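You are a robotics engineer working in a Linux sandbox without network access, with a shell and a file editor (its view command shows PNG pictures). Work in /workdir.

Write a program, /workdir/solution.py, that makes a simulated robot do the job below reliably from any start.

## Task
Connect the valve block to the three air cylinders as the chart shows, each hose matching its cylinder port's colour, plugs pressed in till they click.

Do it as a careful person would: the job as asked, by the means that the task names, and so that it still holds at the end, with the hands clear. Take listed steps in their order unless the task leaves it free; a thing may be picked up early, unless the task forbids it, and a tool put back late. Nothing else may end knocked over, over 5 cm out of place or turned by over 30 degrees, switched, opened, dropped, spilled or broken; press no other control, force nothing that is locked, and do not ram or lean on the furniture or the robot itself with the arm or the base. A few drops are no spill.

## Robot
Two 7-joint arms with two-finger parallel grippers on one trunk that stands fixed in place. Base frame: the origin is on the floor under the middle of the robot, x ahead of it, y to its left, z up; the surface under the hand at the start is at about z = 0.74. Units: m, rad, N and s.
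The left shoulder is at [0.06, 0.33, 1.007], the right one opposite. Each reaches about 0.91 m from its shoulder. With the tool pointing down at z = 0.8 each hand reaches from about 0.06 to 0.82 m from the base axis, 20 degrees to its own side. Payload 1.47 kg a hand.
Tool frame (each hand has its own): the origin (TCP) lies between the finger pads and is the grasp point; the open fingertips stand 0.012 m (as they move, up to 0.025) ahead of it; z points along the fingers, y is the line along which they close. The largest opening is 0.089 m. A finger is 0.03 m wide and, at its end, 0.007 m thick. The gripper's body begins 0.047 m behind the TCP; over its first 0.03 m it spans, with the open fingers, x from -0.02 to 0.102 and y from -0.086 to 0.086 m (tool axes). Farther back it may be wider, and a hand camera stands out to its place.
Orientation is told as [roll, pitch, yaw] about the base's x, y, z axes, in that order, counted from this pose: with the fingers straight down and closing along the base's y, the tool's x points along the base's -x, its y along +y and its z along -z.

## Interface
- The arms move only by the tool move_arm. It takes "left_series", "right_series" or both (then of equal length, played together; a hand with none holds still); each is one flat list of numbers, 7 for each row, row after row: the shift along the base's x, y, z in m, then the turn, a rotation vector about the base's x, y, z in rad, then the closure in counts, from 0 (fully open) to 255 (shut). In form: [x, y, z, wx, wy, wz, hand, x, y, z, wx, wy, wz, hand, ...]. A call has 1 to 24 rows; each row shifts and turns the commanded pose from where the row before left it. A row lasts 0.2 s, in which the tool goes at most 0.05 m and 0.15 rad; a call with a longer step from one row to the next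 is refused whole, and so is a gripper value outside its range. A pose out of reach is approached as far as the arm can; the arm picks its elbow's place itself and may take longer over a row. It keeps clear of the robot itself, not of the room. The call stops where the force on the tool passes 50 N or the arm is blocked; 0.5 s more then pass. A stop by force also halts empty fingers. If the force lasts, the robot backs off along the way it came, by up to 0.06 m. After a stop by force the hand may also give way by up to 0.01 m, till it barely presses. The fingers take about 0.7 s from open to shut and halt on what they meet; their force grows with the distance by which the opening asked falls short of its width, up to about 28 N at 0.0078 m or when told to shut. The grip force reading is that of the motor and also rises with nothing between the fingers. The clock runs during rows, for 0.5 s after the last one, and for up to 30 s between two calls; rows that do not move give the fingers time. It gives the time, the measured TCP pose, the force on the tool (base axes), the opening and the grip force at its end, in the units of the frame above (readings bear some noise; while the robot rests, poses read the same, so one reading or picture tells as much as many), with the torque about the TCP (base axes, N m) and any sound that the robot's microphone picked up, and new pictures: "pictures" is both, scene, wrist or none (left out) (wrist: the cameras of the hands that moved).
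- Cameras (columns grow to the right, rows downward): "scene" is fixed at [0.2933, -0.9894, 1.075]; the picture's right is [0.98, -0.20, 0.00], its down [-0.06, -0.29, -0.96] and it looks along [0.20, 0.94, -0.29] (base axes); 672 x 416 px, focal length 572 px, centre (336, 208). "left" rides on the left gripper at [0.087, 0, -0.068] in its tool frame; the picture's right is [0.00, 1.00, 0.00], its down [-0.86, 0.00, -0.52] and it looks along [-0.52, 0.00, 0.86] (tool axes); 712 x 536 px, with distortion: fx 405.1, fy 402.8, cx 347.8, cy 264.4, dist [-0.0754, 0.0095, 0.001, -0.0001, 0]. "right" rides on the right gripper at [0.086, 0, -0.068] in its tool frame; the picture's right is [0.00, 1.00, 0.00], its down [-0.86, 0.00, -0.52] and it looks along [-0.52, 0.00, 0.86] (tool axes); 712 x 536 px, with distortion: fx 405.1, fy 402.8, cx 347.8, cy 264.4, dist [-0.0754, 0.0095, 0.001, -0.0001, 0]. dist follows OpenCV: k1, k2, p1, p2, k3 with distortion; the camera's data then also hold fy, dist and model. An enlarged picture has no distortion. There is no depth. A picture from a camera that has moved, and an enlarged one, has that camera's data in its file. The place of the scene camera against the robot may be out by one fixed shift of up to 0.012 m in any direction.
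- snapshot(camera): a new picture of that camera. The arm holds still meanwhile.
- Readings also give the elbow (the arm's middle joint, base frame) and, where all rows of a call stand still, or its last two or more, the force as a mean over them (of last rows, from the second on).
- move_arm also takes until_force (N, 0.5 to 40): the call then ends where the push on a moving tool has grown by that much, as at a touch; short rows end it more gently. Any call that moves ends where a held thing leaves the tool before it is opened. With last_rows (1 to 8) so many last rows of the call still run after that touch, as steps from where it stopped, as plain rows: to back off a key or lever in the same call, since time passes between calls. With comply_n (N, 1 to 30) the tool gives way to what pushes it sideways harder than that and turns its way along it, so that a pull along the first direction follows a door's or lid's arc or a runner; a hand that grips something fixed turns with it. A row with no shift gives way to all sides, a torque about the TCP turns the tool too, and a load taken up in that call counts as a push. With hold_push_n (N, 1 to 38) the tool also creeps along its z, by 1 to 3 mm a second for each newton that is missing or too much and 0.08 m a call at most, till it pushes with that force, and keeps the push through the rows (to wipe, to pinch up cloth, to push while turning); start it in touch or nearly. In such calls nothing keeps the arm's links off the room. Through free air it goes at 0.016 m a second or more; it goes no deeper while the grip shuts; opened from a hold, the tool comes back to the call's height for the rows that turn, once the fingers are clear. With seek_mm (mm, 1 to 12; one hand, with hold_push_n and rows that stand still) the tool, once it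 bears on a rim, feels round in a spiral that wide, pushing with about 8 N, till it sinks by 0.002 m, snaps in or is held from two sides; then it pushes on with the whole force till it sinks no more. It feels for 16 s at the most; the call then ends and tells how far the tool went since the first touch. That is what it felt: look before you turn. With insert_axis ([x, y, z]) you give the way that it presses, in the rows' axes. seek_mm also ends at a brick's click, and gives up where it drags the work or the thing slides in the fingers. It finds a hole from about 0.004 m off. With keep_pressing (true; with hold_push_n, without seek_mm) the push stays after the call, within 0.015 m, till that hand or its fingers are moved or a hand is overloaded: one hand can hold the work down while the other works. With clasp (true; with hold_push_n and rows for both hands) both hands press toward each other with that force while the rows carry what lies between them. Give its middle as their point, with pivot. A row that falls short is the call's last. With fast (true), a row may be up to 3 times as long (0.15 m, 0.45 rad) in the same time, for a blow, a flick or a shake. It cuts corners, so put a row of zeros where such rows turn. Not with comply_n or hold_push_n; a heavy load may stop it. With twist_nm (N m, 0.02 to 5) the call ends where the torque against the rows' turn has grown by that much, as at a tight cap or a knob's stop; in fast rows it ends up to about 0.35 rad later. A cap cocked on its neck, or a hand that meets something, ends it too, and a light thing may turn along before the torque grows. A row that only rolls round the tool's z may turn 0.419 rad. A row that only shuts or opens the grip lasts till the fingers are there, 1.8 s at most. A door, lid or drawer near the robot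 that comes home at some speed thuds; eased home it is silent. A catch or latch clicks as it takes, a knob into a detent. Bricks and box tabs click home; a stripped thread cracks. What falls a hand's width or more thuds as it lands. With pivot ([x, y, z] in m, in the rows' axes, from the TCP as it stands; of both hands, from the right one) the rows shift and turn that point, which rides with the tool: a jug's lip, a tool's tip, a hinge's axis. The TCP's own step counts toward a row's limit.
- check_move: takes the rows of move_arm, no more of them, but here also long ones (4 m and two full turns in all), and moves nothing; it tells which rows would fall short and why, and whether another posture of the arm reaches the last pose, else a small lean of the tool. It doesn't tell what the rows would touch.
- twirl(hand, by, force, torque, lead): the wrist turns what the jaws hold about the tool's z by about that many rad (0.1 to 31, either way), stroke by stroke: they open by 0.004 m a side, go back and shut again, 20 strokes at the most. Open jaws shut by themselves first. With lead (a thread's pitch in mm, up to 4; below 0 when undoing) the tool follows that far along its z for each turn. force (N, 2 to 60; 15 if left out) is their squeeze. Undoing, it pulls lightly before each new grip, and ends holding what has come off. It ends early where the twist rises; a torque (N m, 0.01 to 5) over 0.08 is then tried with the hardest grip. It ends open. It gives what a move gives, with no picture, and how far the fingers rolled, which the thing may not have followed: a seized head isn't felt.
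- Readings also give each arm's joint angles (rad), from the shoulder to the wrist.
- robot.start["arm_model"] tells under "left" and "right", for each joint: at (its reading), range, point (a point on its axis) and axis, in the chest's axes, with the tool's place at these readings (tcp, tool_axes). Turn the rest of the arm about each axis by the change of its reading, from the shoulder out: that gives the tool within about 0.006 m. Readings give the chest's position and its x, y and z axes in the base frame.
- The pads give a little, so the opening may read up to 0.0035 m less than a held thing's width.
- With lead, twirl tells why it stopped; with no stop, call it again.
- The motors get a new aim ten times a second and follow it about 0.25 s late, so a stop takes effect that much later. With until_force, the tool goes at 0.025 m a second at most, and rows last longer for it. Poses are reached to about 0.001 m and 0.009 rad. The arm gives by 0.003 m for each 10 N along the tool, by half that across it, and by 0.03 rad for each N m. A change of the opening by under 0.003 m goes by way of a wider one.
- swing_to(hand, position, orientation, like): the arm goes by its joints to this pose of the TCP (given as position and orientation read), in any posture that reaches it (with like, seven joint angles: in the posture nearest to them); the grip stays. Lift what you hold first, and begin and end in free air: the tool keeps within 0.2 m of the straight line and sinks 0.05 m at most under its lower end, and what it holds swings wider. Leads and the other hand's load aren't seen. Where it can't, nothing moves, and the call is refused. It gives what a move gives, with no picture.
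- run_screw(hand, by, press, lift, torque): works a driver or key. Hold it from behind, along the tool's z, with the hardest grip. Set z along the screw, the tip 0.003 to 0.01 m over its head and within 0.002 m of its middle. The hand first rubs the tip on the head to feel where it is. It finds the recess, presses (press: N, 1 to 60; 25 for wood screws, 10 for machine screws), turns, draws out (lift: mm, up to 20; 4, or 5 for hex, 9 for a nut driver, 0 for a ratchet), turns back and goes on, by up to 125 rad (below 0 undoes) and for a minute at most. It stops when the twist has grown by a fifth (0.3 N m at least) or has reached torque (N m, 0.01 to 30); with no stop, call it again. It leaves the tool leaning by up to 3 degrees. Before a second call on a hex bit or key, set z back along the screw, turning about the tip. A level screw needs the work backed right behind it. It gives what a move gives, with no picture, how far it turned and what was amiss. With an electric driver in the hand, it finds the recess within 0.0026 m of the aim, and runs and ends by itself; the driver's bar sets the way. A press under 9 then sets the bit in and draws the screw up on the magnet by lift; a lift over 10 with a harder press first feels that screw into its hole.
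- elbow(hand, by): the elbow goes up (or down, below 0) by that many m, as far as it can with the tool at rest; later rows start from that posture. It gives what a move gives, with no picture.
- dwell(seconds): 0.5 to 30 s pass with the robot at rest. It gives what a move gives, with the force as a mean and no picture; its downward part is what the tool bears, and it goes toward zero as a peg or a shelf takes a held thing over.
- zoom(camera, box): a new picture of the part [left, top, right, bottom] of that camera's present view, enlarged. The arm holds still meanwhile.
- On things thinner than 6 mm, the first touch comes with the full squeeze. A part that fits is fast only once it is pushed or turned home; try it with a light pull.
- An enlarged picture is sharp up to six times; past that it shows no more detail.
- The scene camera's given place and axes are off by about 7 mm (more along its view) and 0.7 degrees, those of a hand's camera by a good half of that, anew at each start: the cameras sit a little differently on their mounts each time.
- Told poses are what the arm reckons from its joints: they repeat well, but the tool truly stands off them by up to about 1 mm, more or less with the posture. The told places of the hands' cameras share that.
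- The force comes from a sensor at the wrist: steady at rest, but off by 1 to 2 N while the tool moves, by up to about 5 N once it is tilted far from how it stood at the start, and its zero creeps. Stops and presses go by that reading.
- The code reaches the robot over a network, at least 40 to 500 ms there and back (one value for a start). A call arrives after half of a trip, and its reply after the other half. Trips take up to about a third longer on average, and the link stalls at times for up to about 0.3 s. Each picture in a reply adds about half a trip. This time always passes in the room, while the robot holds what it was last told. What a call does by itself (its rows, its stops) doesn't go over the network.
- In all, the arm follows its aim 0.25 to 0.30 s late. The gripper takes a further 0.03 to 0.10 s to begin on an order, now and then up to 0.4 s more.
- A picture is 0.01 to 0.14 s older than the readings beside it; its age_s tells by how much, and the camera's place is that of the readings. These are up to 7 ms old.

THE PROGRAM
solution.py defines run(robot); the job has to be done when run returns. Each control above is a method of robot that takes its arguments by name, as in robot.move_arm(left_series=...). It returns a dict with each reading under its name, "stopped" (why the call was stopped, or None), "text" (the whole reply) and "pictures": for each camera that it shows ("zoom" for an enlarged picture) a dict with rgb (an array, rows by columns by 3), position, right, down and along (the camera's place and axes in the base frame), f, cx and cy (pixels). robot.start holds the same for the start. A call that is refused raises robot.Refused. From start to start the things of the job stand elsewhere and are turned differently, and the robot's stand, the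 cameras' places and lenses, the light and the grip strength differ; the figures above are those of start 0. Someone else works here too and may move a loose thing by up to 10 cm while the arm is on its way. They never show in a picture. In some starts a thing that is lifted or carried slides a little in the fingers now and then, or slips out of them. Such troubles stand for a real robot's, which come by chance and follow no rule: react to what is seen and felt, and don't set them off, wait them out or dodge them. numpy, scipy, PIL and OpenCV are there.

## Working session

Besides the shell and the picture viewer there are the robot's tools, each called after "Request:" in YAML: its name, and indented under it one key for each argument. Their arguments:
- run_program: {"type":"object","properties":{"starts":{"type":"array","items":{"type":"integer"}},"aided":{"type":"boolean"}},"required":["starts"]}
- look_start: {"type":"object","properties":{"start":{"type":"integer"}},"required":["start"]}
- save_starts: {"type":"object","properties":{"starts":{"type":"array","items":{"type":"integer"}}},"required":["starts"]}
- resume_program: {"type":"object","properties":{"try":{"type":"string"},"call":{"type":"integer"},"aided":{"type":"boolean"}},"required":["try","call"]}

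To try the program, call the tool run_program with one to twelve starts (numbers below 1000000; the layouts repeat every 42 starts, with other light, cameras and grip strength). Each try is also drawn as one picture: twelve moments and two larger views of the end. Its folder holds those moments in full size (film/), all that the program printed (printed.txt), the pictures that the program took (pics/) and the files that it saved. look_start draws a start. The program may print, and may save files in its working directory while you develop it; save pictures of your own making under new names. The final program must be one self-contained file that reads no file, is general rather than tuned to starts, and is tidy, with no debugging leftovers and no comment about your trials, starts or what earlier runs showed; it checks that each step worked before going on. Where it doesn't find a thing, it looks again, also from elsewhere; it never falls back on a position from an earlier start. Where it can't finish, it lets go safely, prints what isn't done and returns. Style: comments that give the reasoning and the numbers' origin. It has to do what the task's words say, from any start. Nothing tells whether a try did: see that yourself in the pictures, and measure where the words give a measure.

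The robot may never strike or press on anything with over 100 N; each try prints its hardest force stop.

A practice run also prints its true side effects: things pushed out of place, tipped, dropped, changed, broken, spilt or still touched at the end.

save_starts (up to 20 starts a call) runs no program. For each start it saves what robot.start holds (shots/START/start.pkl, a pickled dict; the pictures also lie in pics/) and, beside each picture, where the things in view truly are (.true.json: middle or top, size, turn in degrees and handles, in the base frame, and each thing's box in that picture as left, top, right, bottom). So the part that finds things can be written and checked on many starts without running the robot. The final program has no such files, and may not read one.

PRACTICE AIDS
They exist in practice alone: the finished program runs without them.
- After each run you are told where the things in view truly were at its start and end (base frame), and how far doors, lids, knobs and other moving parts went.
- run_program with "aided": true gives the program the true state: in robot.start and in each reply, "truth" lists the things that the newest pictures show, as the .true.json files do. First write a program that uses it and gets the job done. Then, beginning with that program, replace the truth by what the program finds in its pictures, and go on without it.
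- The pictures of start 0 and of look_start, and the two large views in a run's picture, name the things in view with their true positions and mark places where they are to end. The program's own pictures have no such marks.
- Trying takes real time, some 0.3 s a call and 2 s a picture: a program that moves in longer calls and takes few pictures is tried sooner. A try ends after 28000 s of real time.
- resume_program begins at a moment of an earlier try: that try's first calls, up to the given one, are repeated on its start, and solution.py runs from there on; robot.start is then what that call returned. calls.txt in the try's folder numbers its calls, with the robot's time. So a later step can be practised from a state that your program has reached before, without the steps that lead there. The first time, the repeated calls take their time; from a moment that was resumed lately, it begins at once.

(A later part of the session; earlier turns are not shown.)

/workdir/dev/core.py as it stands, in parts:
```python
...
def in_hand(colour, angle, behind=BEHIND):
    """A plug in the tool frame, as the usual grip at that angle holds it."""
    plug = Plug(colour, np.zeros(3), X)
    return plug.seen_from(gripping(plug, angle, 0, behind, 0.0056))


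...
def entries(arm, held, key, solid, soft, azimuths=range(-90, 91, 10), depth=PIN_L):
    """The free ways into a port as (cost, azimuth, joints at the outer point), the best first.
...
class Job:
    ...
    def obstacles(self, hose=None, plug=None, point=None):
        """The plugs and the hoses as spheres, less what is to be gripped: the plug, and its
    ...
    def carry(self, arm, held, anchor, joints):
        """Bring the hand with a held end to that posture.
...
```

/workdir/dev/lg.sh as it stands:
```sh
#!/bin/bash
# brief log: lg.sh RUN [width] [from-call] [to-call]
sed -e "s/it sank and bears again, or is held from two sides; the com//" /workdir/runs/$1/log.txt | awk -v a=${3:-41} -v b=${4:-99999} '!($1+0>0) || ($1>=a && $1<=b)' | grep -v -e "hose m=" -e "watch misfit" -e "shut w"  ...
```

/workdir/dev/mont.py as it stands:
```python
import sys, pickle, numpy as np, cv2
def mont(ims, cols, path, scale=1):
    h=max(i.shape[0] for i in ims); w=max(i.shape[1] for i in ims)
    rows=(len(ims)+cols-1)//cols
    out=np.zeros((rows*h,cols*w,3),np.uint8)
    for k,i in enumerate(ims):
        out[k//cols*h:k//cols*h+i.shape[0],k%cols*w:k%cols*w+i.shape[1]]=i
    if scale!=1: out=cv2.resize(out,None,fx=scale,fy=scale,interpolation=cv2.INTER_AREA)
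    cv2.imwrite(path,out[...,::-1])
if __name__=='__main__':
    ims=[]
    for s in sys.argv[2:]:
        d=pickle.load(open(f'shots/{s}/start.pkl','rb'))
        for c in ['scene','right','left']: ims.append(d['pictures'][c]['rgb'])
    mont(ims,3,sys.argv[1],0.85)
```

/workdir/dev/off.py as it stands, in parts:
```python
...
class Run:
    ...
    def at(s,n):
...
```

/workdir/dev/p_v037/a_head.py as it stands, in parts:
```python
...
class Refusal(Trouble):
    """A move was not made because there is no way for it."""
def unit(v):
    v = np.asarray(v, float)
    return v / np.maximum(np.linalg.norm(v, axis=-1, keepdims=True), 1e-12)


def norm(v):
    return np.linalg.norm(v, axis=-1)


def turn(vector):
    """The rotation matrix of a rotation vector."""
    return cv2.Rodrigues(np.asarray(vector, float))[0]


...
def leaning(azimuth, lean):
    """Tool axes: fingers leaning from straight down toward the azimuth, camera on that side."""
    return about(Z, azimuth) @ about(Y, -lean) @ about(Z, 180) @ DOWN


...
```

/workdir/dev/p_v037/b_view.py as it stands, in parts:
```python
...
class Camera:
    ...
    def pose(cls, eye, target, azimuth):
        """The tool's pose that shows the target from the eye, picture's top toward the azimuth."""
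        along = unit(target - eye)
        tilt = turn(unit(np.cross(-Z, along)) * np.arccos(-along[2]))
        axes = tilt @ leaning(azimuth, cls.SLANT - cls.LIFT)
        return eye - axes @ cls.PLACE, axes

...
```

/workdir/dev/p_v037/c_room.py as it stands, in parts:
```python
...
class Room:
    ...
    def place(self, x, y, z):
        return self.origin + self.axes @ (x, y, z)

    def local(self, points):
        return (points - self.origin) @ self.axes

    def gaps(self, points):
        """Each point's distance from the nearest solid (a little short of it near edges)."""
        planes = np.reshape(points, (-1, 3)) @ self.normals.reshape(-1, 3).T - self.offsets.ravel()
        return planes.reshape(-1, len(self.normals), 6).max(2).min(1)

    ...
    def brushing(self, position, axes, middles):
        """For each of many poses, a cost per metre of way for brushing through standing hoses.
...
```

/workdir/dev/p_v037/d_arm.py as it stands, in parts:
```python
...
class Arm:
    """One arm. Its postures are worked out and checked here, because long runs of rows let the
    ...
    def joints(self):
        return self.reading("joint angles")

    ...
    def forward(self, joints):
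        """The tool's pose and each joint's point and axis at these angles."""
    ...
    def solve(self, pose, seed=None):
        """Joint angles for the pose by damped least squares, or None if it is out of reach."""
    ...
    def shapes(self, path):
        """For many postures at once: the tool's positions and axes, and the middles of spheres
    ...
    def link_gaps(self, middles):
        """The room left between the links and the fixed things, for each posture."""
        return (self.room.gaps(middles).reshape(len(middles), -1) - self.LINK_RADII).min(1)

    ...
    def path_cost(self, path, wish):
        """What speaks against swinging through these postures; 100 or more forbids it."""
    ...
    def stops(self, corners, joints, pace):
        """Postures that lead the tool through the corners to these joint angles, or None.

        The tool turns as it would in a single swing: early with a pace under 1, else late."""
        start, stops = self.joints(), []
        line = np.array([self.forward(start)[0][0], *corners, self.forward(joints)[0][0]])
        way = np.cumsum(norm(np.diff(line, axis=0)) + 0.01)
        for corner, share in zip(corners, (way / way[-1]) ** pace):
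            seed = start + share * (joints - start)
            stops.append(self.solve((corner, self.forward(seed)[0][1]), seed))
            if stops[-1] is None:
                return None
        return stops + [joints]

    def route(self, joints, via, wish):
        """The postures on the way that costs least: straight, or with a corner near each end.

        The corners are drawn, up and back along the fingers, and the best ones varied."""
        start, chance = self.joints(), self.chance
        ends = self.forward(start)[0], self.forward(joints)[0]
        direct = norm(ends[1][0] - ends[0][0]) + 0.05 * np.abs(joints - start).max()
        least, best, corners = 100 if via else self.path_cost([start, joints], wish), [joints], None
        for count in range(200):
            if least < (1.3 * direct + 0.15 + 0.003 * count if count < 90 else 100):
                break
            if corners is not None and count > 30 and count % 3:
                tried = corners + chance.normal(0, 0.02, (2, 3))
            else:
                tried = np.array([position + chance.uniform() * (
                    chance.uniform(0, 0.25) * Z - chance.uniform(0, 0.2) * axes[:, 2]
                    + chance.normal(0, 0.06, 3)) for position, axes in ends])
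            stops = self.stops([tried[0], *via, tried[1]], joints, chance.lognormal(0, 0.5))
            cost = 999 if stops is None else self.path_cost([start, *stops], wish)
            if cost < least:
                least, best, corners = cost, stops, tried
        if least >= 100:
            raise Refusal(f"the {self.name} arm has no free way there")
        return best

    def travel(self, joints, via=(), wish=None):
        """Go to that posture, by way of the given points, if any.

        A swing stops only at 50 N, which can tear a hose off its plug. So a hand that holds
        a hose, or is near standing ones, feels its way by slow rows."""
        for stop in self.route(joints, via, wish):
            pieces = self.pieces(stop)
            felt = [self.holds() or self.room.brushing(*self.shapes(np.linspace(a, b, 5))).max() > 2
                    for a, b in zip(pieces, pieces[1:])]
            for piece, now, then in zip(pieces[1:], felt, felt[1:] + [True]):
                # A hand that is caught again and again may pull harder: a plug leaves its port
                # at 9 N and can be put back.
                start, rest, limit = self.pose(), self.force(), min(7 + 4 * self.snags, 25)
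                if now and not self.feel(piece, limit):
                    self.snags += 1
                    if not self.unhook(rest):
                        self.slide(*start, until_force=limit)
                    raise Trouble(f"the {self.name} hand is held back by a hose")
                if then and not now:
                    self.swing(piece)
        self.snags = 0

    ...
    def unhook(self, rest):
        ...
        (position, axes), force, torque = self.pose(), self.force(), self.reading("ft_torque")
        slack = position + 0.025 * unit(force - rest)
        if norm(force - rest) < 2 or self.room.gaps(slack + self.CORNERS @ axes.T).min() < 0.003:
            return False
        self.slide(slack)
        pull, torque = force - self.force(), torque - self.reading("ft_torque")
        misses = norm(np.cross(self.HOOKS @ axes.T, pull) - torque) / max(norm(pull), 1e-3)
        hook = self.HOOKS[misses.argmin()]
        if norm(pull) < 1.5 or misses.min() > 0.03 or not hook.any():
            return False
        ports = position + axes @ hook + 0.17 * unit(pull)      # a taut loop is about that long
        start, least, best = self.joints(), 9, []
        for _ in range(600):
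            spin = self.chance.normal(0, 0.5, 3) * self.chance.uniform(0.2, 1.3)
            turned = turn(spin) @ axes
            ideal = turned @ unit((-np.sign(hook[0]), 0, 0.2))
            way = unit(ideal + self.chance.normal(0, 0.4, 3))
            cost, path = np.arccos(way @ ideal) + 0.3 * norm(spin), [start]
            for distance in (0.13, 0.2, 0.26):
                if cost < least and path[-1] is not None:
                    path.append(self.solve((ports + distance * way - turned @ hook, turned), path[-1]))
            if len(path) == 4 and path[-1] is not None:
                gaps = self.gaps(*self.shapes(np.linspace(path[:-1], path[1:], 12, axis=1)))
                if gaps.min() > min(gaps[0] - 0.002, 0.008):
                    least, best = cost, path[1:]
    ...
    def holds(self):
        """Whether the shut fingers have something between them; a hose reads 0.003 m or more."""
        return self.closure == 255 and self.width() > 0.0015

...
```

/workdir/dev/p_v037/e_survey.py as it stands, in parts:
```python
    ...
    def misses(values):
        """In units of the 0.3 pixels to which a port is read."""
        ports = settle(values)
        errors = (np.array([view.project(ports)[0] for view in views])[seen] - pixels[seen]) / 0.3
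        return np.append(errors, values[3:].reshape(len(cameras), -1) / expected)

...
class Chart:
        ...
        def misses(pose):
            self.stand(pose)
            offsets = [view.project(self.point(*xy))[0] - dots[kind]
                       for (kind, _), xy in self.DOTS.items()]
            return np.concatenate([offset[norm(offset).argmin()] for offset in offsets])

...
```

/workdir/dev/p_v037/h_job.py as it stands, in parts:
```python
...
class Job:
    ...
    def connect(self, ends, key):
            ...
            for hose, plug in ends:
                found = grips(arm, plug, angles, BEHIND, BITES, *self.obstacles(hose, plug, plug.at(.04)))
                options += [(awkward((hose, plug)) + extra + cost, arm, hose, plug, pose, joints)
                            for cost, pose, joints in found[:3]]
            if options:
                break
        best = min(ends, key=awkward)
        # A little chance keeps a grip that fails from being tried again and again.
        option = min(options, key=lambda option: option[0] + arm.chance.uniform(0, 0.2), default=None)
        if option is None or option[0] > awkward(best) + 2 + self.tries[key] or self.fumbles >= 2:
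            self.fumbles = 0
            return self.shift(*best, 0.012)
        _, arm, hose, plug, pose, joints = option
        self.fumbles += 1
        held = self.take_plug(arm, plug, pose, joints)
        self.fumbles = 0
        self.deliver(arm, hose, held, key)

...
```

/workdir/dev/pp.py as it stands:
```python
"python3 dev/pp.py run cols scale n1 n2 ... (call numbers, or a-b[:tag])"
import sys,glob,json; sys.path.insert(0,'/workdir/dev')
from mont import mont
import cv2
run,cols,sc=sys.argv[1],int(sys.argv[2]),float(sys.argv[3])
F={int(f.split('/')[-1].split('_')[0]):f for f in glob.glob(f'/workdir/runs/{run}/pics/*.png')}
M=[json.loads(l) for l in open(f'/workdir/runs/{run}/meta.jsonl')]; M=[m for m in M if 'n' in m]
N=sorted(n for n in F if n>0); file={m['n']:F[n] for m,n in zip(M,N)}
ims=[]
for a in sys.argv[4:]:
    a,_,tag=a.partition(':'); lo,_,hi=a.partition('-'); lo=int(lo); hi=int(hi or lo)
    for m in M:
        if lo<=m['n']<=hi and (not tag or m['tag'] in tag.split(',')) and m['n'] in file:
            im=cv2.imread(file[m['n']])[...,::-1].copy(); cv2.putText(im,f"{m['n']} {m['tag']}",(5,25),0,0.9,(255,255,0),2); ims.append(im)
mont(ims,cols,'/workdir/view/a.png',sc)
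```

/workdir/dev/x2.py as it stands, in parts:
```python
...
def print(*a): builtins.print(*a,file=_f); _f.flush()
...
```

```bash
cd /workdir/dev; grep -n "^ 7[45][0-9] " ../runs/037_start79/log.txt | cut -c1-220 | tail -22; cat > t50.py <<'E'
from off import *
R=Run('037_start79'); n=max(k for k in R.by if k<=753); j=R.at(n); a=R.arm['left']; print(n,R.by[n]['tag'],a.joints(),R.room.local(a.pose()[0]),a.pose()[1][:,2],a.pose()[1][:,0],R.room.origin)
print('chart',R.room.local(np.array([c for c in R.all if 'cal' in c][-1]['chart'][0])))
q=a.joints(); p,ax=a.forward(q)[0]
print('gap now',a.gaps(*a.shapes(q)))
for x in (0.0,0.04,0.08,0.12):
  for z in (0.95,1.0,1.05,1.1):
    s=a.solve((R.room.place(x,0.3,z),ax),q); print(x,z,None if s is None else (np.round(s,2),a.gaps(*a.shapes(s))))
E
python3 t50.py
```

```text
254: 747 1551.8      hose m=70 <('valve', 2) [ 0.578 -0.034  0.794] [-0. -0. -1.] 0.00> <('blue', 2) [ 0.67  -0.15   0.794] [-0. -0. -1.] 0.00>  top 0.89
255: 747 1551.8      hose m=67 <('valve', 0) [0.578 0.05  0.794] [-0. -0. -1.] 0.00> <('blue', 1) [ 0.67  -0.055  0.794] [-0. -0. -1.] 0.00>  top 0.87
256: 747 1551.8      hose m=51 < [0.631 0.359 0.747] [-0.96  0.28 -0.  ] 0.70> < [0.631 0.308 0.747] [-0.98  0.22 -0.  ] 0.71>  top 0.75
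257: 747 1551.8      rises v1:-1.0/1.2 r0:0.0/1.2 v2:-0.5/1.1 b2:-1.0/1.3 v5:1.5/1.2 r1:1.0/1.2 v0:0.5/1.0 b1:1.5/1.3 r2:-0.5/1.3 v4:-1.0/1.1
258: 747 1551.8    connect (2, ('blue', 0))
259: 747 1551.8     take_plug ('left', '< [0.631 0.308 0.747] [-0.98  0.22 -0.  ] 0.71>', 'angle 62', array([ 0.1,  1.1, -0. ,  0.8, -0.1,  1.8, -0.1]))
260: 749 1567.0        refit [-0.5  0.2 -0.2] 0.65 0.44 
261: 752 1571.4        shut w 0.014 F [0.1 0.4 0.3]
262: 753 1574.2       held [-26.3  -0.   41.1] [-0.88 -0.    0.48] w 0.014
263: 753 1574.2       travel: the left arm has no free way there [0.07 0.36 0.82] to [0.07 0.23 0.89]
264: 753 1574.2     lay_down ('left', array([-0.026, -0.   ,  0.041]))
265: 753 1574.2        travel: the left arm has no free way there [0.07 0.36 0.82] to [-0.    0.39  0.84]
266: 753 1574.2        travel: the left arm has no free way there [0.07 0.36 0.82] to [0.01 0.4  0.84]
267: 753 1574.2        travel: the left arm has no free way there [0.07 0.36 0.82] to [-0.    0.4   0.84]
268: 753 1574.2        travel: the left arm has no free way there [0.07 0.36 0.82] to [-0.    0.32  0.84]
269: 753 1574.2    TROUBLE the left arm has no free way there
270: 754 1580.8   STOP move_arm stopped in row 4 (left hand): the force on the tool changed by as much as was asked; the commanded pose now lies on the row's line, as far along as the tool got [] [-0.2, 0.8, 0.5]
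271: 756 1584.2    look blue
272: 759 1598.2       felt left 14s 1/142/1 1/155/1
749 take_plug [ 0.073  1.063  0.002  0.813 -0.073  1.744 -0.138] [0.0672 0.36   0.8202] [-0.4548  0.1022 -0.8847] [ 0.8642 -0.1896 -0.4661] [ 0.5779 -0.0547  0.    ]
chart [0.351 0.255 0.743]
gap now [0.0519]
0.0 0.95 (array([ 0.17,  0.66, -0.  ,  1.14, -0.02,  1.82, -0.04]), array([0.1137]))
0.0 1.0 (array([ 0.18,  0.68, -0.  ,  0.97, -0.03,  1.98, -0.05]), array([0.1144]))
0.0 1.05 (array([ 0.18,  0.79, -0.  ,  0.63, -0.03,  2.2 , -0.05]), array([0.1181]))
0.0 1.1 None
0.04 0.95 (array([ 0.17,  0.93, -0.  ,  0.68, -0.03,  2.01, -0.06]), array([0.1191]))
0.04 1.0 None
0.04 1.05 None
0.04 1.1 None
0.08 0.95 None
0.08 1.0 None
0.08 1.05 None
0.08 1.1 None
0.12 0.95 None
0.12 1.0 None
0.12 1.05 None
0.12 1.1 None
```

```bash
cd /workdir/dev; cat > t51.py <<'E'
from off import *
R=Run('037_start79'); n=max(k for k in R.by if k<=650); j=R.at(n); a=R.arm['left']; b=R.arm['right']
R.link.readings['right_joint angles']=b.solve((np.array([0.31,-0.33,1.10]),leaning(0,0)))
print(n,R.by[n]['tag'],a.joints(),R.room.local(a.pose()[0]),a.pose()[1][:,2],a.pose()[1][:,0])
g=a.solve((np.array([0.31,0.33,1.10]),leaning(0,0))); print(g)
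q=a.joints(); P=np.linspace(q,g,11); S=a.shapes(P); print(R.room.local(S[0])); print(a.gaps(*S)); print(a.link_gaps(S[2]))
ok=0
for k in range(10):
    t=time.time()
    try: r=a.route(g,(),None); print(len(r),a.path_cost([q,*r],None),time.time()-t)
    except Refusal: print('no',time.time()-t)
E
python3 t51.py; grep -h "no free way there \[" ../runs/03[4-7]_*/log.txt | wc -l; for f in ../runs/03[57]_*/log.txt; do echo $f $(grep -c "travel: .*no free way" $f); done
```

```text
649 scene [ 2.253  1.36  -1.353  2.201  0.7    0.014  1.475] [-0.0931 -0.0487  0.9331] [ 0.9501 -0.0655 -0.3051] [0.2844 0.5837 0.7605]
[-0.0004 -0.7634 -0.      2.292  -0.      1.613  -0.0005]
[[-0.0934 -0.0497  0.9342]
 [-0.0531  0.0509  0.8434]
 [-0.0621  0.1221  0.7787]
 [-0.0912  0.1588  0.7504]
 [-0.1182  0.1728  0.7599]
 [-0.1342  0.1823  0.8012]
 [-0.1429  0.202   0.8629]
 [-0.1538  0.2375  0.9326]
 [-0.1759  0.2857  0.9993]
 [-0.214   0.3381  1.0561]
 [-0.2678  0.3848  1.1   ]]
[ 0.1197  0.0279 -0.0111 -0.019  -0.0084  0.0332  0.0706  0.0658  0.0409  0.0439  0.0751]
[0.1599 0.1269 0.1035 0.0994 0.1183 0.1584 0.1132 0.0658 0.0409 0.0439 0.0751]
no 3.046818256378174
no 3.0604279041290283
no 2.9817447662353516
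no 2.905371904373169
no 3.0061182975769043
no 3.1529994010925293
no 3.06483793258667
no 3.0398995876312256
no 3.007460355758667
no 2.9152371883392334
213
../runs/035_start102/log.txt 0
../runs/035_start62/log.txt 1
../runs/035_start65/log.txt 1
../runs/035_start67/log.txt 9
../runs/035_start68/log.txt 1
../runs/035_start69/log.txt 1
../runs/035_start70/log.txt 0
../runs/035_start71/log.txt 1
../runs/035_start74/log.txt 2
../runs/035_start75/log.txt 0
../runs/037_start108/log.txt 0
../runs/037_start113/log.txt 0
../runs/037_start76/log.txt 13
../runs/037_start77/log.txt 0
../runs/037_start78/log.txt 3
../runs/037_start79/log.txt 157
../runs/037_start80/log.txt 0
../runs/037_start81/log.txt 5
../runs/037_start82/log.txt 1
../runs/037_start83/log.txt 0
```

```bash
cd /workdir/dev; ./lg.sh 037_start108 260 222 236; echo; ./lg.sh 037_start76 240 372 381;  ./lg.sh 037_start76 240 820 828; echo; grep -h "sleeves" ../runs/037_*/log.txt | cut -c1-170; grep -c POSTURE ../runs/037_*/log.txt
```

```text
 230 457.2 STOP move_arm [heard: thud] [0.2, -0.4, -0.7]
 231 458.0 EARLY [0.323 0.262 0.868] for [0.512 0.245 1.101]
 231 458.0 travel: the left arm was stopped on its way [-0.11 0.32 0.87] to [-0.07 0.01 0.86]
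 231 458.0 felt left 7s 1/87/0
 231 458.0 TROUBLE the left arm was stopped on its way
 232 459.2 look blue

 379 918.8 NEAR 0.001 [ 0.52 -0.17 -0.06 2.34 0.22 0.45 0.27] [ 0.19 -0.39 0. 2.27 0.14 0.93 0.09]
 381 921.9 felt left 36s 2/69/1 5/24/0 3/1/1
 826 2004.6 NEAR 0.007 [-0.12 0.72 0.28 0.98 0.65 1.78 -0.81] [-0.08 0.57 0.16 1.46 0.95 1.46 -1.44]

1014 1981.2       sleeves 0.0/4 0.2/3 0.2/2 0.2/3 -0.1/2 -0.2/4 0.3/4 0.6/4 -0.1/2 -0.7/5 0.0/2 -0.0/3
 796 1578.2       sleeves -0.1/5 -0.4/5 -0.0/5 0.5/3 0.2/3 0.1/4 -0.3/5 0.8/5 0.1/3 0.0/3 0.2/3 0.0/5
 957 2322.3       sleeves 0.1/3 0.5/4 0.5/2 0.1/3 -0.2/3 0.0/5 -0.0/2 0.1/4 0.0/5 -0.4/3 0.1/4 1.8/2
 963 2337.8       sleeves 0.1/5 0.5/4 0.3/4 0.0/4 -0.2/5 0.0/6 -0.0/3 -0.1/5 0.0/6 -0.0/5 0.1/4 1.0/4
 880 1718.3       sleeves 0.0/5 0.2/3 0.1/4 0.1/3 -0.3/3 0.4/6 -0.1/4 - 0.0/3 -0.1/4 0.1/2 0.2/6
 889 1734.2       sleeves 0.0/5 0.2/3 0.1/5 0.1/4 -0.3/4 0.4/8 -0.1/4 - 0.0/3 -0.1/6 0.1/2 0.2/8
1170 2597.0       sleeves 0.4/3 - 0.0/3 0.3/4 -0.1/2 0.9/1 0.1/3 -0.1/3 0.0/2 -0.3/2 -0.1/1 0.2/5
1177 2611.7       sleeves 0.4/3 -0.2/2 0.0/3 0.3/4 -0.1/2 0.9/3 0.1/5 -0.1/3 0.0/3 -0.3/2 -0.5/3 0.2/5
 885 1893.8       sleeves 0.1/5 0.0/1 -0.0/5 0.2/2 0.0/3 0.4/4 0.7/4 -0.2/4 0.1/2 0.1/3 0.7/1 -0.8/6
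1446 2861.7       sleeves 0.6/4 0.7/3 0.3/5 -0.2/3 0.3/2 -0.3/6 0.3/4 -0.0/5 0.3/3 0.1/3 0.0/4 -0.0/4
 953 1943.4       sleeves 0.2/4 -0.0/5 -0.0/5 - -0.0/3 0.3/6 -0.0/4 0.1/5 0.4/6 0.0/3 -0.2/5 0.0/2
 959 1952.5       sleeves 0.1/5 -0.1/6 -0.0/5 - -0.0/3 0.3/8 -0.0/5 0.1/5 0.2/8 0.0/5 -0.2/5 0.3/3
1176 2230.2       sleeves 0.1/6 - 0.0/4 0.7/4 -0.1/3 0.1/1 0.4/3 1.5/5 0.3/4 -0.1/5 0.0/4 -0.5/5
1186 2245.7       sleeves 0.1/6 -0.2/2 0.0/4 0.9/5 -0.1/3 0.3/2 0.4/3 1.5/6 0.4/5 -0.1/5 -0.1/6 -0.5/5
../runs/037_start108/log.txt:1
../runs/037_start113/log.txt:1
../runs/037_start76/log.txt:0
../runs/037_start77/log.txt:2
../runs/037_start78/log.txt:2
../runs/037_start79/log.txt:2
../runs/037_start80/log.txt:3
../runs/037_start81/log.txt:5
../runs/037_start82/log.txt:4
../runs/037_start83/log.txt:2
```

```bash
cd /workdir/dev; ./lg.sh 037_start78 210 574 780 | grep -v "felt\|watch\|measured\|refit\|shut w"
```

```text
 579 1228.2 PRESS left True depth 14.8 off along -0.7 across 0.5 Fend [ 4.4 -3.6 3.7] | 4/-0 7/2 8/3 12/4 12/6 13/8 14/11 18/9S 18/14 18/16 18/4
 583 1235.2 STOP move_arm stopped in row 5 (left hand): F changed by as much as was asked [] [0.5, -3.2, -1.4]
 583 1235.2 UNHOOK? left [0.09 0.1 0.87] [ 0.4 -3.3 -1.5]
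 584 1236.3 pull [ 0.4 -0.2 3.7] misses [0.032 0.007 0.125]
 587 1248.1 STOP move_arm stopped in row 2 (left hand): F changed by as much as was asked [] [-0.5, 1.7, -3.4]
 587 1248.1 UNHOOKED [ 0.1 -0.12 0.94] [ 0.03 -0.94 -0.34] [-0.5 1.7 -3.4] 1/96/0 1/135/1 1/136/3
 589 1248.1 look red
 590 1251.4 STOP move_arm stopped in row 2 (left hand): F changed by as much as was asked [] [-0.8, 1.0, -5.7]
 590 1251.4 UNHOOK? left [ 0.09 -0.11 0.95] [-0.3 -0.7 -2.3]
 591 1252.6 pull [-5.5 1.6 1.3] misses [0.022 0.115 0.069]
 596 1263.9 STOP move_arm stopped in row 2 (left hand): F changed by as much as was asked [] [-1.5, 0.6, -7.7]
 596 1263.9 UNHOOK? left [ 0.08 -0.1 0.95] [-1.3 -0.5 -4.4]
 597 1265.9 pull [-7.4 2.2 2.9] misses [0.023 0.122 0.059]
 598 1267.7 look red
 599 1271.2 STOP move_arm stopped in row 3 (left hand): F changed by as much as was asked [] [-1.4, 0.1, -7.5]
 599 1271.2 UNHOOK? left [ 0.08 -0.09 0.95] [-1.2 -1. -6.1]
 600 1272.3 pull [-6.8 1.9 3.3] misses [0.023 0.125 0.052]
 602 1278.3 STOP move_arm stopped in row 3 (left hand): F changed by as much as was asked [] [-1.2, 0.0, -9.3]
 602 1278.3 UNHOOK? left [ 0.08 -0.09 0.95] [-1.9 -0.6 -9.3]
 603 1279.5 pull [-8.2 1.7 4.3] misses [0.017 0.124 0.049]
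 604 1282.5 look red
 605 1288.8 STOP move_arm [heard: pop] [2.3, 1.0, -4.0]
 606 1291.7 STOP swing_to [heard: thud] [0.9, -0.2, -0.2]
 630 1339.5 free end [(red, 1)] []
 630 1339.5 pull_out (red, 1)
 630 1339.5 seize ((red, 1),)
 637 1372.7 STOP move_arm [heard: pop] [1.4, 0.8, 0.9]
 645 1417.0 press_in ((red, 1), 80)
 665 1449.0 PRESS right True depth 14.0 off along 0.5 across 0.6 Fend [6.4 2.3 2.3] | 1/0 2/4 5/3 7/3 9/7 9/9 10/11 14/9S 14/14 14/17 14/2
 671 1459.8 look red
 702 1518.4 free end [(red, 1)] [([0.04, -0.02, 0.75], [-0.3, -0.9, -0.0])]
 702 1518.4 connect (1, (valve, 5))
 702 1518.4 shift (red, < [ 0.565 -0.125 0.747] [-0.33 -0.94 -0. ] 1.07>, 0.012)
 702 1518.4 pull_out (red, 1)
 702 1518.4 seize ((red, 1),)
 710 1556.2 STOP move_arm [heard: pop] [1.9, 0.8, 0.8]
 718 1600.8 press_in ((red, 1), 80)
 724 1619.0 travel: the left arm was stopped on its way [-0.14 0.01 0.95] to [-0.09 -0.08 0.9 ]
 741 1639.6 PRESS right True depth 15.3 off along -1.0 across 0.9 Fend [7.1 2.3 2.6] | 2/0 3/3 3/7 8/3 9/5 10/8 11/11 15/9S 16/12 16/17 15/3
 747 1650.5 look red
 747 1650.5 travel: the left arm has no free way there [-0.07 -0.13 0.83] to [-0.22 0.43 1.1 ]
 777 1721.1 free end [(red, 1)] [([0.13, -0.04, 0.76], [0.6, -0.5, -0.6])]
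 777 1721.1 connect (1, (valve, 5))
 777 1721.1 shift (red, < [ 0.663 -0.147 0.762] [ 0.57 -0.55 -0.61] 1.05>, 0.012)
```

```bash
cd /workdir/dev; ./lg.sh 037_start81 210 195 465 | grep -v "watch\|measured\|refit"
```

```text
 198 389.2 felt left 24s 1/146/0
 211 433.5 UNHOOK? left [-0.06 0.11 0.88] [-0.2 -0.1 -0.1]
 212 435.6 felt left 40s 1/145/0 1/163/1 1/162/0 1/163/1 1/156/0 1/169/1 1/165/0
 213 436.9 look blue
 217 446.5 felt left 10s 1/158/0
 230 460.8 connect (6, (valve, 2))
 230 460.8 take_plug (left, < [0.558 0.233 0.747] [ 0.03 -1. 0. ] 1.37>, angle 56)
 249 525.8 felt left 44s 1/61/0 1/75/0 1/85/0 1/131/0 1/141/0 1/143/0 1/131/0 1/150/0 1/144/1
 249 525.8 press_in ((valve, 2), 10)
 263 541.5 PRESS left True depth 15.7 off along -1.9 across 0.9 Fend [ 4.3 -5.2 -4.9] | 2/0 5/1 7/4 10/4 11/8 13/11 16/10S 17/12 17/20 16/-5
 269 549.3 look blue
 282 564.5 free end [(valve, 2)] [([0.08, 0.15, 0.75], [0.9, 0.3, -0.1])]
 282 564.5 connect (1, (blue, 2))
 282 564.5 shift (blue, < [0.507 0.141 0.748] [ 0.94 0.34 -0.08] 0.76>, 0.012)
 286 590.5 felt left 26s 1/172/0 1/162/0
 291 596.1 lay_down (left)
 293 602.5 STOP move_arm stopped in row 4 (left hand): F changed by as much as was asked [] [0.6, -5.0, -0.7]
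 293 602.5 UNHOOK? left [0.1 0.23 0.84] [ 1.1 -3.4 -0.2]
 294 603.5 pull [ 2.1 -4.3 0.7] misses [0.029 0.096 0.115]
 295 604.8 felt left 9s 1/156/1 1/145/4
 296 608.0 STOP move_arm stopped in row 4 (left hand): F changed by as much as was asked [] [0.2, -1.6, 0.6]
 298 611.2 look blue
 299 617.4 STOP move_arm stopped in row 6 (left hand): F changed by as much as was asked [] [0.3, -5.8, -2.6]
 299 617.4 UNHOOK? left [0.12 0.23 0.89] [ 0.6 -5.3 -2.1]
 300 618.5 pull [ 1.2 -5.5 2.7] misses [0.018 0.12 0.149]
 301 622.0 felt left 11s 1/148/6
 304 632.3 felt left 10s 1/134/0
 315 642.9 free end [(valve, 2)] [([0.1, 0.19, 0.75], [0.9, 0.5, -0.1])]
 315 642.9 connect (1, (blue, 2))
 315 642.9 shift (blue, < [0.528 0.189 0.748] [ 0.87 0.48 -0.07] 1.21>, 0.012)
 319 669.2 felt left 26s 1/159/0
 324 675.3 lay_down (left)
 325 678.8 STOP move_arm stopped in row 4 (left hand): F changed by as much as was asked [] [1.0, -4.0, 0.3]
 325 678.8 UNHOOK? left [0.08 0.22 0.81] [ 1.4 -3.7 0.8]
 326 679.8 pull [ 1.5 -3.8 -0.5] misses [0.016 0.122 0.133]
 327 681.2 felt left 6s 1/152/4
 329 689.1 STOP move_arm stopped in row 5 (left hand): F changed by as much as was asked [] [1.0, -3.3, 1.1]
 331 692.3 look blue
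 335 704.3 felt left 12s 1/134/0
 346 716.2 free end [(valve, 2)] [([0.05, 0.19, 0.75], [0.7, 0.7, -0.1])]
 346 716.2 connect (1, (blue, 2))
 346 716.2 take_plug (left, < [0.479 0.189 0.749] [ 0.72 0.68 -0.12] 0.85>, angle 56)
 349 738.8 felt left 23s 1/145/0
 354 744.2 TROUBLE the fingers did not close on the barrel
 355 746.4 look blue
 360 762.4 felt left 16s 1/118/0 1/86/0 1/84/1
 373 777.1 free end [(valve, 2)] [([0.05, 0.19, 0.75], [0.7, 0.7, -0.2])]
 373 777.1 connect (1, (blue, 2))
 373 777.1 take_plug (left, < [0.482 0.189 0.749] [ 0.7 0.69 -0.19] 0.92>, angle 56)
 377 802.4 felt left 25s 1/133/0 1/160/1
 382 807.8 TROUBLE the fingers did not close on the barrel
 383 810.0 look blue
 387 820.4 felt left 10s 1/133/0
 398 831.8 free end [(valve, 2)] [([-0.05, 0.19, 0.75], [0.4, 0.9, -0.0])]
 398 831.8 connect (1, (blue, 2))
 398 831.8 shift (blue, < [0.375 0.182 0.747] [ 0.35 0.94 -0. ] 0.93>, 0.012)
 400 849.9 felt left 18s 1/126/0
 405 856.1 lay_down (left)
 410 872.4 felt left 16s 1/78/0 1/93/0 1/102/1 1/132/0
 413 877.9 laid [0.4542 0.2807 0.8166]
 414 877.9 look blue
 430 897.1 free end [(valve, 2)] [([0.03, 0.28, 0.75], [0.4, 0.9, -0.1])]
 430 897.1 pull_out (valve, 2)
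 430 897.1 seize ((valve, 2),)
 438 922.5 STOP move_arm [heard: pop] [1.4, -0.9, -0.6]
 439 925.3 travel: the right arm has no free way there [-0.07 0.01 0.87] to [-0.07 0.01 0.87]
 439 925.3 lay_down (right)
 439 925.3 travel: the right arm has no free way there [-0.07 0.01 0.87] to [0. 0.32 0.84]
 439 925.3 travel: the right arm has no free way there [-0.07 0.01 0.87] to [-0. 0.32 0.84]
 439 925.3 travel: the right arm has no free way there [-0.07 0.01 0.87] to [-0.02 0.31 0.84]
 439 925.3 travel: the right arm has no free way there [-0.07 0.01 0.87] to [0.03 0.28 0.84]
 439 925.3 TROUBLE the right arm has no free way there
 442 943.8 look blue
 443 948.8 STOP swing_to [heard: thud] [0.4, -0.3, 0.0]
 463 980.5 shift (blue, < [ 0.405 -0.028 0.789] [0.42 0.9 0.16] 1.24>, 0.2)
```

```bash
cd /workdir/dev; python3 pp.py 037_start78 2 1.0 579-592; ls ../runs/037_start78/pics | awk -F_ '$1>=579 && $1<=607' | grep png
```

```text
582_zoom.png
587_zoom.png
592_left.png
594_left.png
596_left.png
598_left.png
600_left.png
603_left.png
605_zoom.png
```

View /workdir/view/a.png

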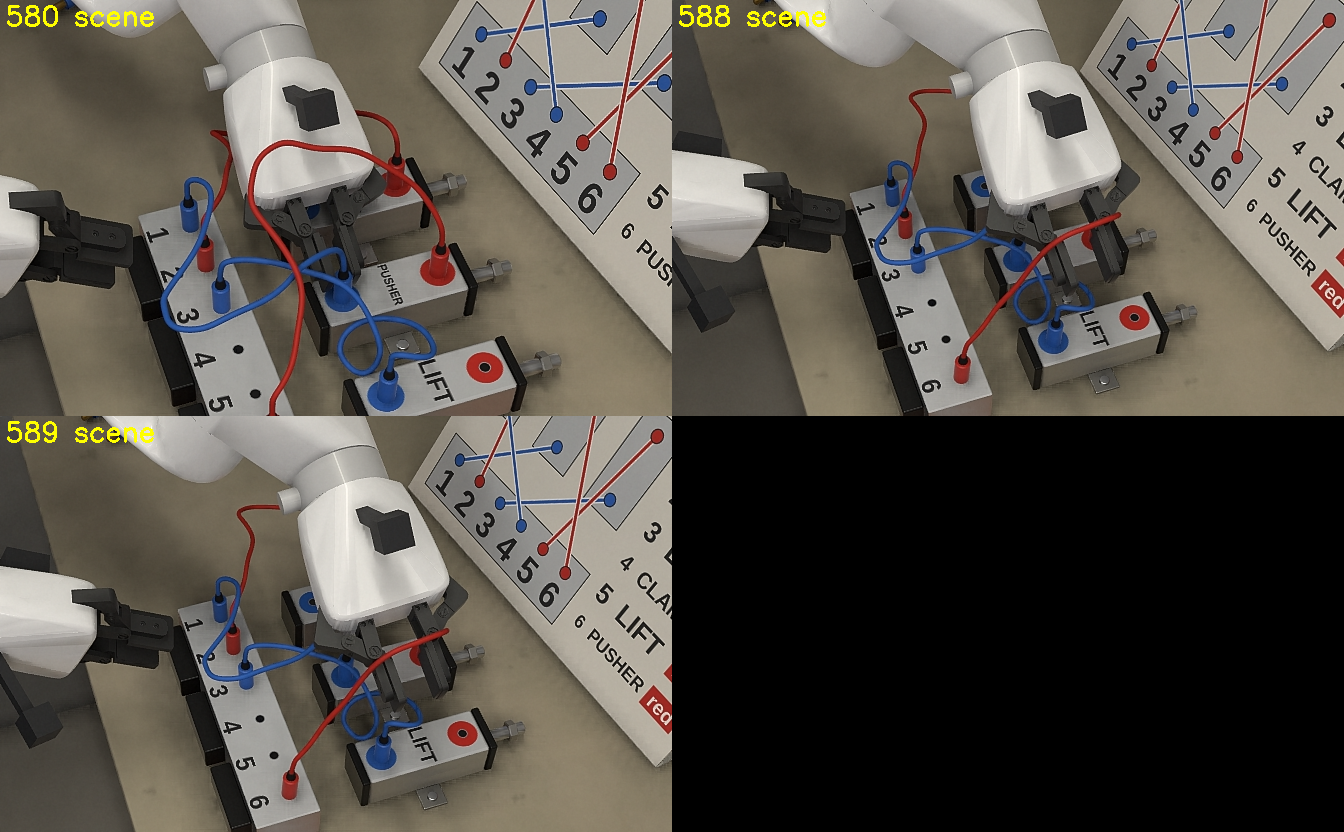

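```bash
cd /workdir/dev; python3 - <<'E'
import re
f='p/d_arm.py'; s=open(f).read()
s=s.replace('''        The tool turns as it would in a single swing: early with a pace under 1, else late."""
''','''        The tool turns as it would in a single swing: early with a pace under 1, else late.
        Where a corner is too far for that, the fingers point more away from the shoulder."""
''')
s=s.replace('''            stops.append(self.solve((corner, self.forward(seed)[0][1]), seed))
            if stops[-1] is None:
''','''            axes = self.forward(seed)[0][1]
            outward = np.cross(axes[:, 2], unit(corner - self.points[0]))
            solved = (self.solve((corner, turn(tilt * outward) @ axes), seed) for tilt in (0, .4, .8))
            stops.append(next((stop for stop in solved if stop is not None), None))
            if stops[-1] is None:
''')
s=s.replace('''        if least >= 100:
            raise Refusal(f"the {self.name} arm has no free way there")
        return best
''','''        if least >= 100 and not len(via):
            least, best = self.detour(joints, wish)
        if least >= 100:
            raise Refusal(f"the {self.name} arm has no free way there")
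        return best

    def detour(self, joints, wish):
        """The cost and the postures of the best way through five layers of drawn postures.

        It gets the arm out of a twisted posture, from which no way with two corners leads."""
        start = self.joints()
        ways = [(0.0, [start])]
        for share in np.linspace(0, 1, 7)[1:]:
            last = np.array([way[-1] for _, way in ways])[self.chance.integers(len(ways), size=300)]
            drawn = last + (joints - start) / 6 + self.chance.normal(0, 0.15, last.shape)
            drawn += 0.3 * (start + share * (joints - start) - drawn)
            drawn = drawn.clip(self.low + 0.12, self.high - 0.12)
            shapes = self.shapes(drawn)
            cramped = 200 * np.maximum(0.05 - self.gaps(*shapes), 0) + self.room.brushing(*shapes)
            layer = drawn[np.argsort(cramped)[:10]] if share < 1 else [joints]
            ways = [min(((cost + self.path_cost([way[-1], stop], wish), way + [stop])
                         for cost, way in ways), key=lambda way: way[0]) for stop in layer]
        return ways[0][0], ways[0][1][1:]
''')
s=s.replace('''        if norm(pull) < 1.5 or misses.min() > 0.03 or not hook.any():
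            return False
''','''        if norm(pull) < 1.5 or misses.min() > 0.03 or (self.holds() and not hook.any()):
            return False
''')
s=s.replace('''            ideal = turned @ unit((-np.sign(hook[0]), 0, 0.2))
''','''            ideal = turned @ (unit((-np.sign(hook[0]), 0, 0.2)) if hook.any() else -Z)
''')
open(f,'w').write(s)
E
./mk.sh 100; cat >> t51.py <<'E'
for k in range(6):
    t=time.time(); c,r=a.detour(g,None); print(c,time.time()-t)
print(np.round(r,2)); print(R.room.local(a.shapes(np.array(r))[0]),a.gaps(*a.shapes(np.array(r))))
E
sed -i 's/range(10)/range(3)/' t51.py; python3 t51.py | tail -24
```

```text
2145 core.py
 [-0.2678  0.3848  1.1   ]]
[ 0.1197  0.0279 -0.0111 -0.019  -0.0084  0.0332  0.0706  0.0658  0.0409  0.0439  0.0751]
[0.1599 0.1269 0.1035 0.0994 0.1183 0.1584 0.1132 0.0658 0.0409 0.0439 0.0751]
6 1.2036060675000533 4.213358163833618
6 1.2205643121456546 4.2684197425842285
6 1.1901574119973803 4.261580228805542
1.2333015752643441 1.093132495880127
1.2423252191266625 1.075812578201294
1.2145671239129279 1.0896944999694824
1.1692885127521437 1.0442018508911133
1.2687530687488682 1.0957553386688232
1.1989397632298402 1.0992558002471924
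[[ 2.11  0.92 -1.23  2.19  0.56  0.27  1.29]
 [ 1.81  0.42 -1.04  2.22  0.4   0.53  1.08]
 [ 1.36  0.29 -0.68  2.08  0.39  0.86  0.82]
 [ 0.92 -0.12 -0.55  2.23  0.4   1.16  0.45]
 [ 0.4  -0.26 -0.09  2.21  0.17  1.29  0.23]
 [-0.   -0.76 -0.    2.29 -0.    1.61 -0.  ]]
[[-0.1041 -0.0092  0.8611]
 [-0.1399  0.0351  0.8421]
 [-0.1529  0.0414  0.8603]
 [-0.1739  0.1622  0.9508]
 [-0.1727  0.2338  0.9993]
 [-0.2678  0.3848  1.1   ]] [0.0502 0.0522 0.0743 0.0671 0.0612 0.0751]
```

```bash
cd /workdir/dev; python3 - <<'E'
f='p/d_arm.py'; s=open(f).read()
a=s.index("        start = self.joints()\n        ways = [(0.0, [start])]"); b=s.index("    def travel(")
s=s[:a]+'''        start = self.joints()
        ways = [(0.0, [start])]
        for share in np.linspace(0, 1, 7)[1:]:
            last = np.array([way[-1] for _, way in ways])[self.chance.integers(len(ways), size=300)]
            drawn = last + (joints - start) / 6 + self.chance.normal(0, 0.15, last.shape)
            drawn += 0.3 * (start + share * (joints - start) - drawn)
            drawn = drawn.clip(self.low + 0.12, self.high - 0.12)
            shapes = self.shapes(drawn)
            gaps = self.gaps(*shapes)
            ranks = np.argsort(200 * np.maximum(0.05 - gaps, 0) + self.room.brushing(*shapes))
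            layer = drawn[ranks[gaps[ranks] > 0.02][:10]] if share < 1 else [joints]
            if not len(layer):
                return 100, []
            ways = [min(((cost + self.path_cost([way[-1], stop], wish), way + [stop])
                         for cost, way in ways), key=lambda way: way[0]) for stop in layer]
        return ways[0][0], ways[0][1][1:]

'''+s[b:]
open(f,'w').write(s)
E
./mk.sh 100; cat > t52.py <<'E'
from off import *
import core
for run,nn in (('037_start79',753),('037_start76',761)):
    R=Run(run); n=max(k for k in R.by if k<=nn); j=R.at(n); a=R.arm['left']
    q=a.joints(); print(run,n,R.by[n]['tag'],q)
    held=in_hand('blue',62)
    a.holds=lambda:True
    out=[]
    def travel(joints,via=(),wish=None):
        t=time.time()
        try: r=a.route(joints,via,wish); print('ok',len(r),'%.1f'%a.path_cost([q,*r],wish),'%.1fs'%(time.time()-t),np.round([a.forward(s)[0][1][2,2] for s in r],2))
        except Refusal: print('no',time.time()-t)
    a.travel=travel
    e=entries(a,held,('blue',0),*j.obstacles())
    for k in range(5): j.carry(a,held,None,e[0][2])
E
python3 t52.py; python3 t51.py | tail -22 | head -9
```

```text
2148 core.py
037_start79 749 take_plug [ 0.073  1.063  0.002  0.813 -0.073  1.744 -0.138]
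ok 4 0.9 1.7s [-0.89 -0.79 -0.48 -0.47]
ok 4 0.9 1.6s [-0.89 -0.87 -0.53 -0.47]
ok 4 0.9 1.8s [-0.89 -0.84 -0.5  -0.47]
ok 4 1.0 1.7s [-0.89 -0.81 -0.51 -0.47]
ok 4 0.9 1.7s [-0.89 -0.86 -0.59 -0.47]
037_start76 757 take_plug [0.009 1.133 0.065 0.695 0.059 1.796 0.248]
ok 4 1.6 1.7s [-0.88 -0.95 -0.86 -0.47]
ok 4 1.5 1.6s [-0.88 -0.87 -0.59 -0.47]
ok 4 1.8 1.8s [-0.88 -0.87 -0.53 -0.47]
ok 4 1.5 1.8s [-0.99 -0.91 -0.65 -0.47]
ok 4 1.8 1.7s [-0.97 -0.86 -0.51 -0.47]
[0.1599 0.1269 0.1035 0.0994 0.1183 0.1584 0.1132 0.0658 0.0409 0.0439 0.0751]
6 1.2036060675000533 4.223993539810181
6 1.2205643121456546 4.139045476913452
6 1.1901574119973803 4.131819486618042
1.2333015752643441 0.9984292984008789
1.2423252191266625 1.0316252708435059
1.2145671239129279 1.0682792663574219
1.1692885127521437 1.0127780437469482
1.2687530687488682 1.0767326354980469
```

```bash
cd /workdir/dev; python3 - <<'E'
f='p/d_arm.py'; s=open(f).read()
s=s.replace("        if least >= 100 and not len(via):\n","        if least >= 100:\n")
s=s.replace('''        It gets the arm out of a twisted posture, from which no way with two corners leads."""''','''        It is the last resort, as from a twisted posture, and heeds no points to be passed."""''')
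open(f,'w').write(s)
f='p/h_job.py'; s=open(f).read()
s=s.replace('''        option = min(options, key=lambda option: option[0] + arm.chance.uniform(0, 0.2), default=None)
''','''        option = min(options, default=None,
                     key=lambda option: option[0] + arm.chance.uniform(0, 0.2 * self.tries[key]))
''')
open(f,'w').write(s)
E
./mk.sh 100; cat > t53.py <<'E'
from off import *
import core,random
runs=sorted(os.path.basename(d) for d in glob.glob('/workdir/runs/03[57]_*')) if (os:=__import__('os')) else 0
runs=runs[int(sys.argv[1])::2]
for run in runs:
    R=Run(run); res=[]
    used=[0]
    for a in R.arm.values():
        def det(j,w,a=a): used[0]+=1; return Arm.detour(a,j,w)
        a.detour=det
    M=[m for m in R.M if m['tag']=='measure']; random.seed(0)
    # most twisted watch poses
    M.sort(key=lambda m:-np.abs(np.array(m['r'][m['camera']+'_joint angles'])*[1,0,1,0,1,0,.5]).sum())
    seen=[]
    for m in M:
        q=np.array(m['r'][m['camera']+'_joint angles'])
        if any(np.abs(q-s).max()<.05 for s in seen): continue
        seen.append(q)
        if len(seen)>3: break
        j=R.at(m['n']); a=R.arm[m['camera']]; used[0]=0
        g=a.solve((np.array([0.31,0.33*a.side,1.10]),leaning(0,0)))
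        try: r=a.route(g,(),None); c=a.path_cost([q,*r],None); d=Arm.detour(a,g,None)[0]; res.append('%.1f%s/%.1f'%(c,'D'*used[0],d))
        except Refusal: res.append('NO@%d'%m['n'])
    T=[m for m in R.M if m['tag'] in('take_plug','shift')]
    T.sort(key=lambda m:-m['r'][m['camera']+'_joint angles'][1])
    for m in T[:3]:
        j=R.at(m['n']); a=R.arm[m['camera']]; q=a.joints(); col='blue' if a.side>0 else 'red'; held=in_hand(col,62); a.holds=lambda:True; used[0]=0
        def travel(joints,via=(),wish=None):
            try: r=a.route(joints,via,wish); res.append('c%.1f%s'%(a.path_cost([q,*r],wish),'D'*used[0]))
            except Refusal: res.append('cNO')
        a.travel=travel
        free=[k for k in R.room.ports if k not in j.seated and k[0] in(col,'valve')]
        e=[x for k in free[:2] for x in entries(a,held,k,*j.obstacles())[:1]]
        if e: j.carry(a,held,None,e[0][2])
    print(run,*res,flush=True)
E
(timeout 500 python3 t53.py 0 > o0.txt 2>&1 &); timeout 500 python3 t53.py 1 > o1.txt 2>&1; sleep 15; cat o0.txt o1.txt
```

```text
2149 core.py
035_start102 1.0/1.6 0.6/0.9 0.9/1.0 c2.1 c1.6 c1.9
035_start65 0.9/1.0 1.0/1.3 1.1/1.3 c2.1 c2.0 c3.2
035_start68 1.0/1.1 0.9/1.3 0.7/0.9 c2.6 c2.0 c4.8
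035_start70 1.1/1.3 0.9/1.1 1.1/1.5 c2.8 c2.4 c2.0
035_start74 1.0/1.1 0.6/0.9 1.0/1.2 c2.4 c3.7 c2.7
037_start108 1.0/1.2 0.9/1.3 1.0/1.2 c2.9 c2.5 c3.9
037_start76 1.0/1.4 0.8/1.0 0.5/0.9 c2.7 c2.4 c2.7
037_start78 0.9/1.3 1.9D/1.9 2.2D/3.7 c2.2 c2.4 c2.5
037_start80 1.1/1.3 0.9/1.0 0.9/1.1 c4.0 c3.2 c1.5
037_start82 2.7/1.3 1.4/2.1 1.1D/1.0 c3.2 c3.2 c3.3
035_start62 1.5/1.3 0.8/0.9 1.1/1.6 c2.6 c2.8 c2.3
035_start67 1.3D/1.3 1.0/1.1 1.3/1.1 c2.8 c2.0 c2.7
035_start69 1.2/1.2 1.0/1.1 1.2/2.2 c2.6 c3.5 c2.1
035_start71 0.9/1.0 1.3/2.9 1.1/1.5 c2.8 c4.5 c2.4
035_start75 1.1/1.3 0.9/1.0 0.9/0.9 c2.5 c1.4 c4.5
037_start113 0.8/1.1 1.0/1.1 0.9/1.1 c2.0 c4.3 c2.2
037_start77 1.1/1.1 1.0/1.2 0.6/0.9 c2.6 c2.9 c2.9
037_start79 1.2D/1.2 0.9/1.1 1.0/1.2 c1.8 c1.8 c1.8
037_start81 1.0/1.4 0.9/1.0 1.0/1.4 c2.9 c5.3 c3.3
037_start83 1.1/1.1 0.9/1.1 1.0/1.1 c3.5 c2.4 c2.8
```

```bash
cd /workdir/dev; ./lg.sh 037_start76 240 895 935 | grep -v "watch\|refit"; echo; ./lg.sh 037_start83 240 880 925 | grep -v "watch\|refit"; grep rises ../runs/037_start83/log.txt | tail -7
```

```text
 901 2179.4 PRESS left True depth 13.3 off along -1.5 across 0.8 Fend [ 5.6 -5.3 1.7] | 3/-0 5/1 7/4 10/5 11/8 12/10 13/14 14/15 15/18 16/21S 15/2
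 907 2189.8 look red
 922 2216.2 look blue
 935 2253.9 check_seats 
 935 2253.9 side_views 

 881 1623.2 free end [(valve, 0)] [([0.0, 0.26, 0.75], [0.1, 1.0, -0.2])]
 881 1623.2 connect (1, (blue, 1))
 881 1623.2 take_plug (left, < [0.431 0.31 0.749] [ 0.12 0.97 -0.21] 1.02>, angle 56)
 884 1640.4 felt left 17s 1/168/0
 893 1662.7 felt left 15s 1/177/0 1/105/0 1/107/0 1/157/0
 893 1662.7 press_in ((blue, 1), -90)
 915 1695.0 PRESS left True depth 13.0 off along -0.8 across -1.0 Fend [ 6.6 -4.2 -2.8] | 3/0 4/4 7/5 10/4 11/9 12/12 14/12 15/18 16/23S 14/-3
 921 1705.4 look red
 924 1713.0 felt left 8s 1/69/0
 881 1623.2      rises v1:2.5/1.1 r0:-1.0/1.2 v2:1.0/1.0 b2:-0.5/1.2 v5:2.5/1.1 r1:0.5/1.3 v0:0.0/1.1
 938 1730.5      rises v1:1.5/1.3 r0:-1.0/1.2 v2:-0.5/1.1 b2:-0.5/1.2 v5:-0.5/1.1 r1:-1.0/1.1 v0:-0.5/1.1 b1:1.0/1.2
 987 1833.7      rises v1:0.0/1.3 r0:-1.0/1.1 v2:-0.5/1.1 b2:-0.5/1.1 v5:-1.0/1.0 r1:-1.0/1.2 v0:-1.0/1.4 b1:0.0/1.1 r2:0.5/1.1
1040 1938.8      rises v1:0.5/1.3 r0:-0.5/1.2 v2:1.0/1.3 b2:-1.0/1.2 v5:0.5/1.1 r1:-1.0/1.2 v0:0.0/1.0 b1:0.0/1.3 r2:-1.0/1.2 v4:1.0/1.3
1094 2049.1      rises v1:1.5/1.2 r0:-1.0/1.3 v2:1.0/1.0 b2:-1.0/1.5 v5:3.0/1.1 r1:3.5/1.2 v0:1.0/1.0 b1:4.0/1.2 r2:3.0/1.3 v4:0.0/1.2 b0:3.0/1.4
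1148 2170.1      rises v1:0.5/1.4 r0:-1.0/1.2 v2:1.0/1.2 b2:-0.5/1.2 v5:-0.5/1.0 r1:-1.0/1.2 v0:0.5/1.3 b1:-0.5/1.2 r2:-0.5/1.2 v4:-1.0/1.0 b0:2.5/1.4 v3:2.0/1.3
1161 2199.2      rises v1:4.0/1.2 r0:-1.0/1.4 v2:1.5/1.1 b2:-0.5/1.2 v5:-1.0/1.1 r1:2.0/1.3 v0:1.0/1.2 b1:-1.0/1.3 r2:-1.0/1.2 v4:1.5/1.3 b0:6.5/1.2 v3:0.5/1.0
```

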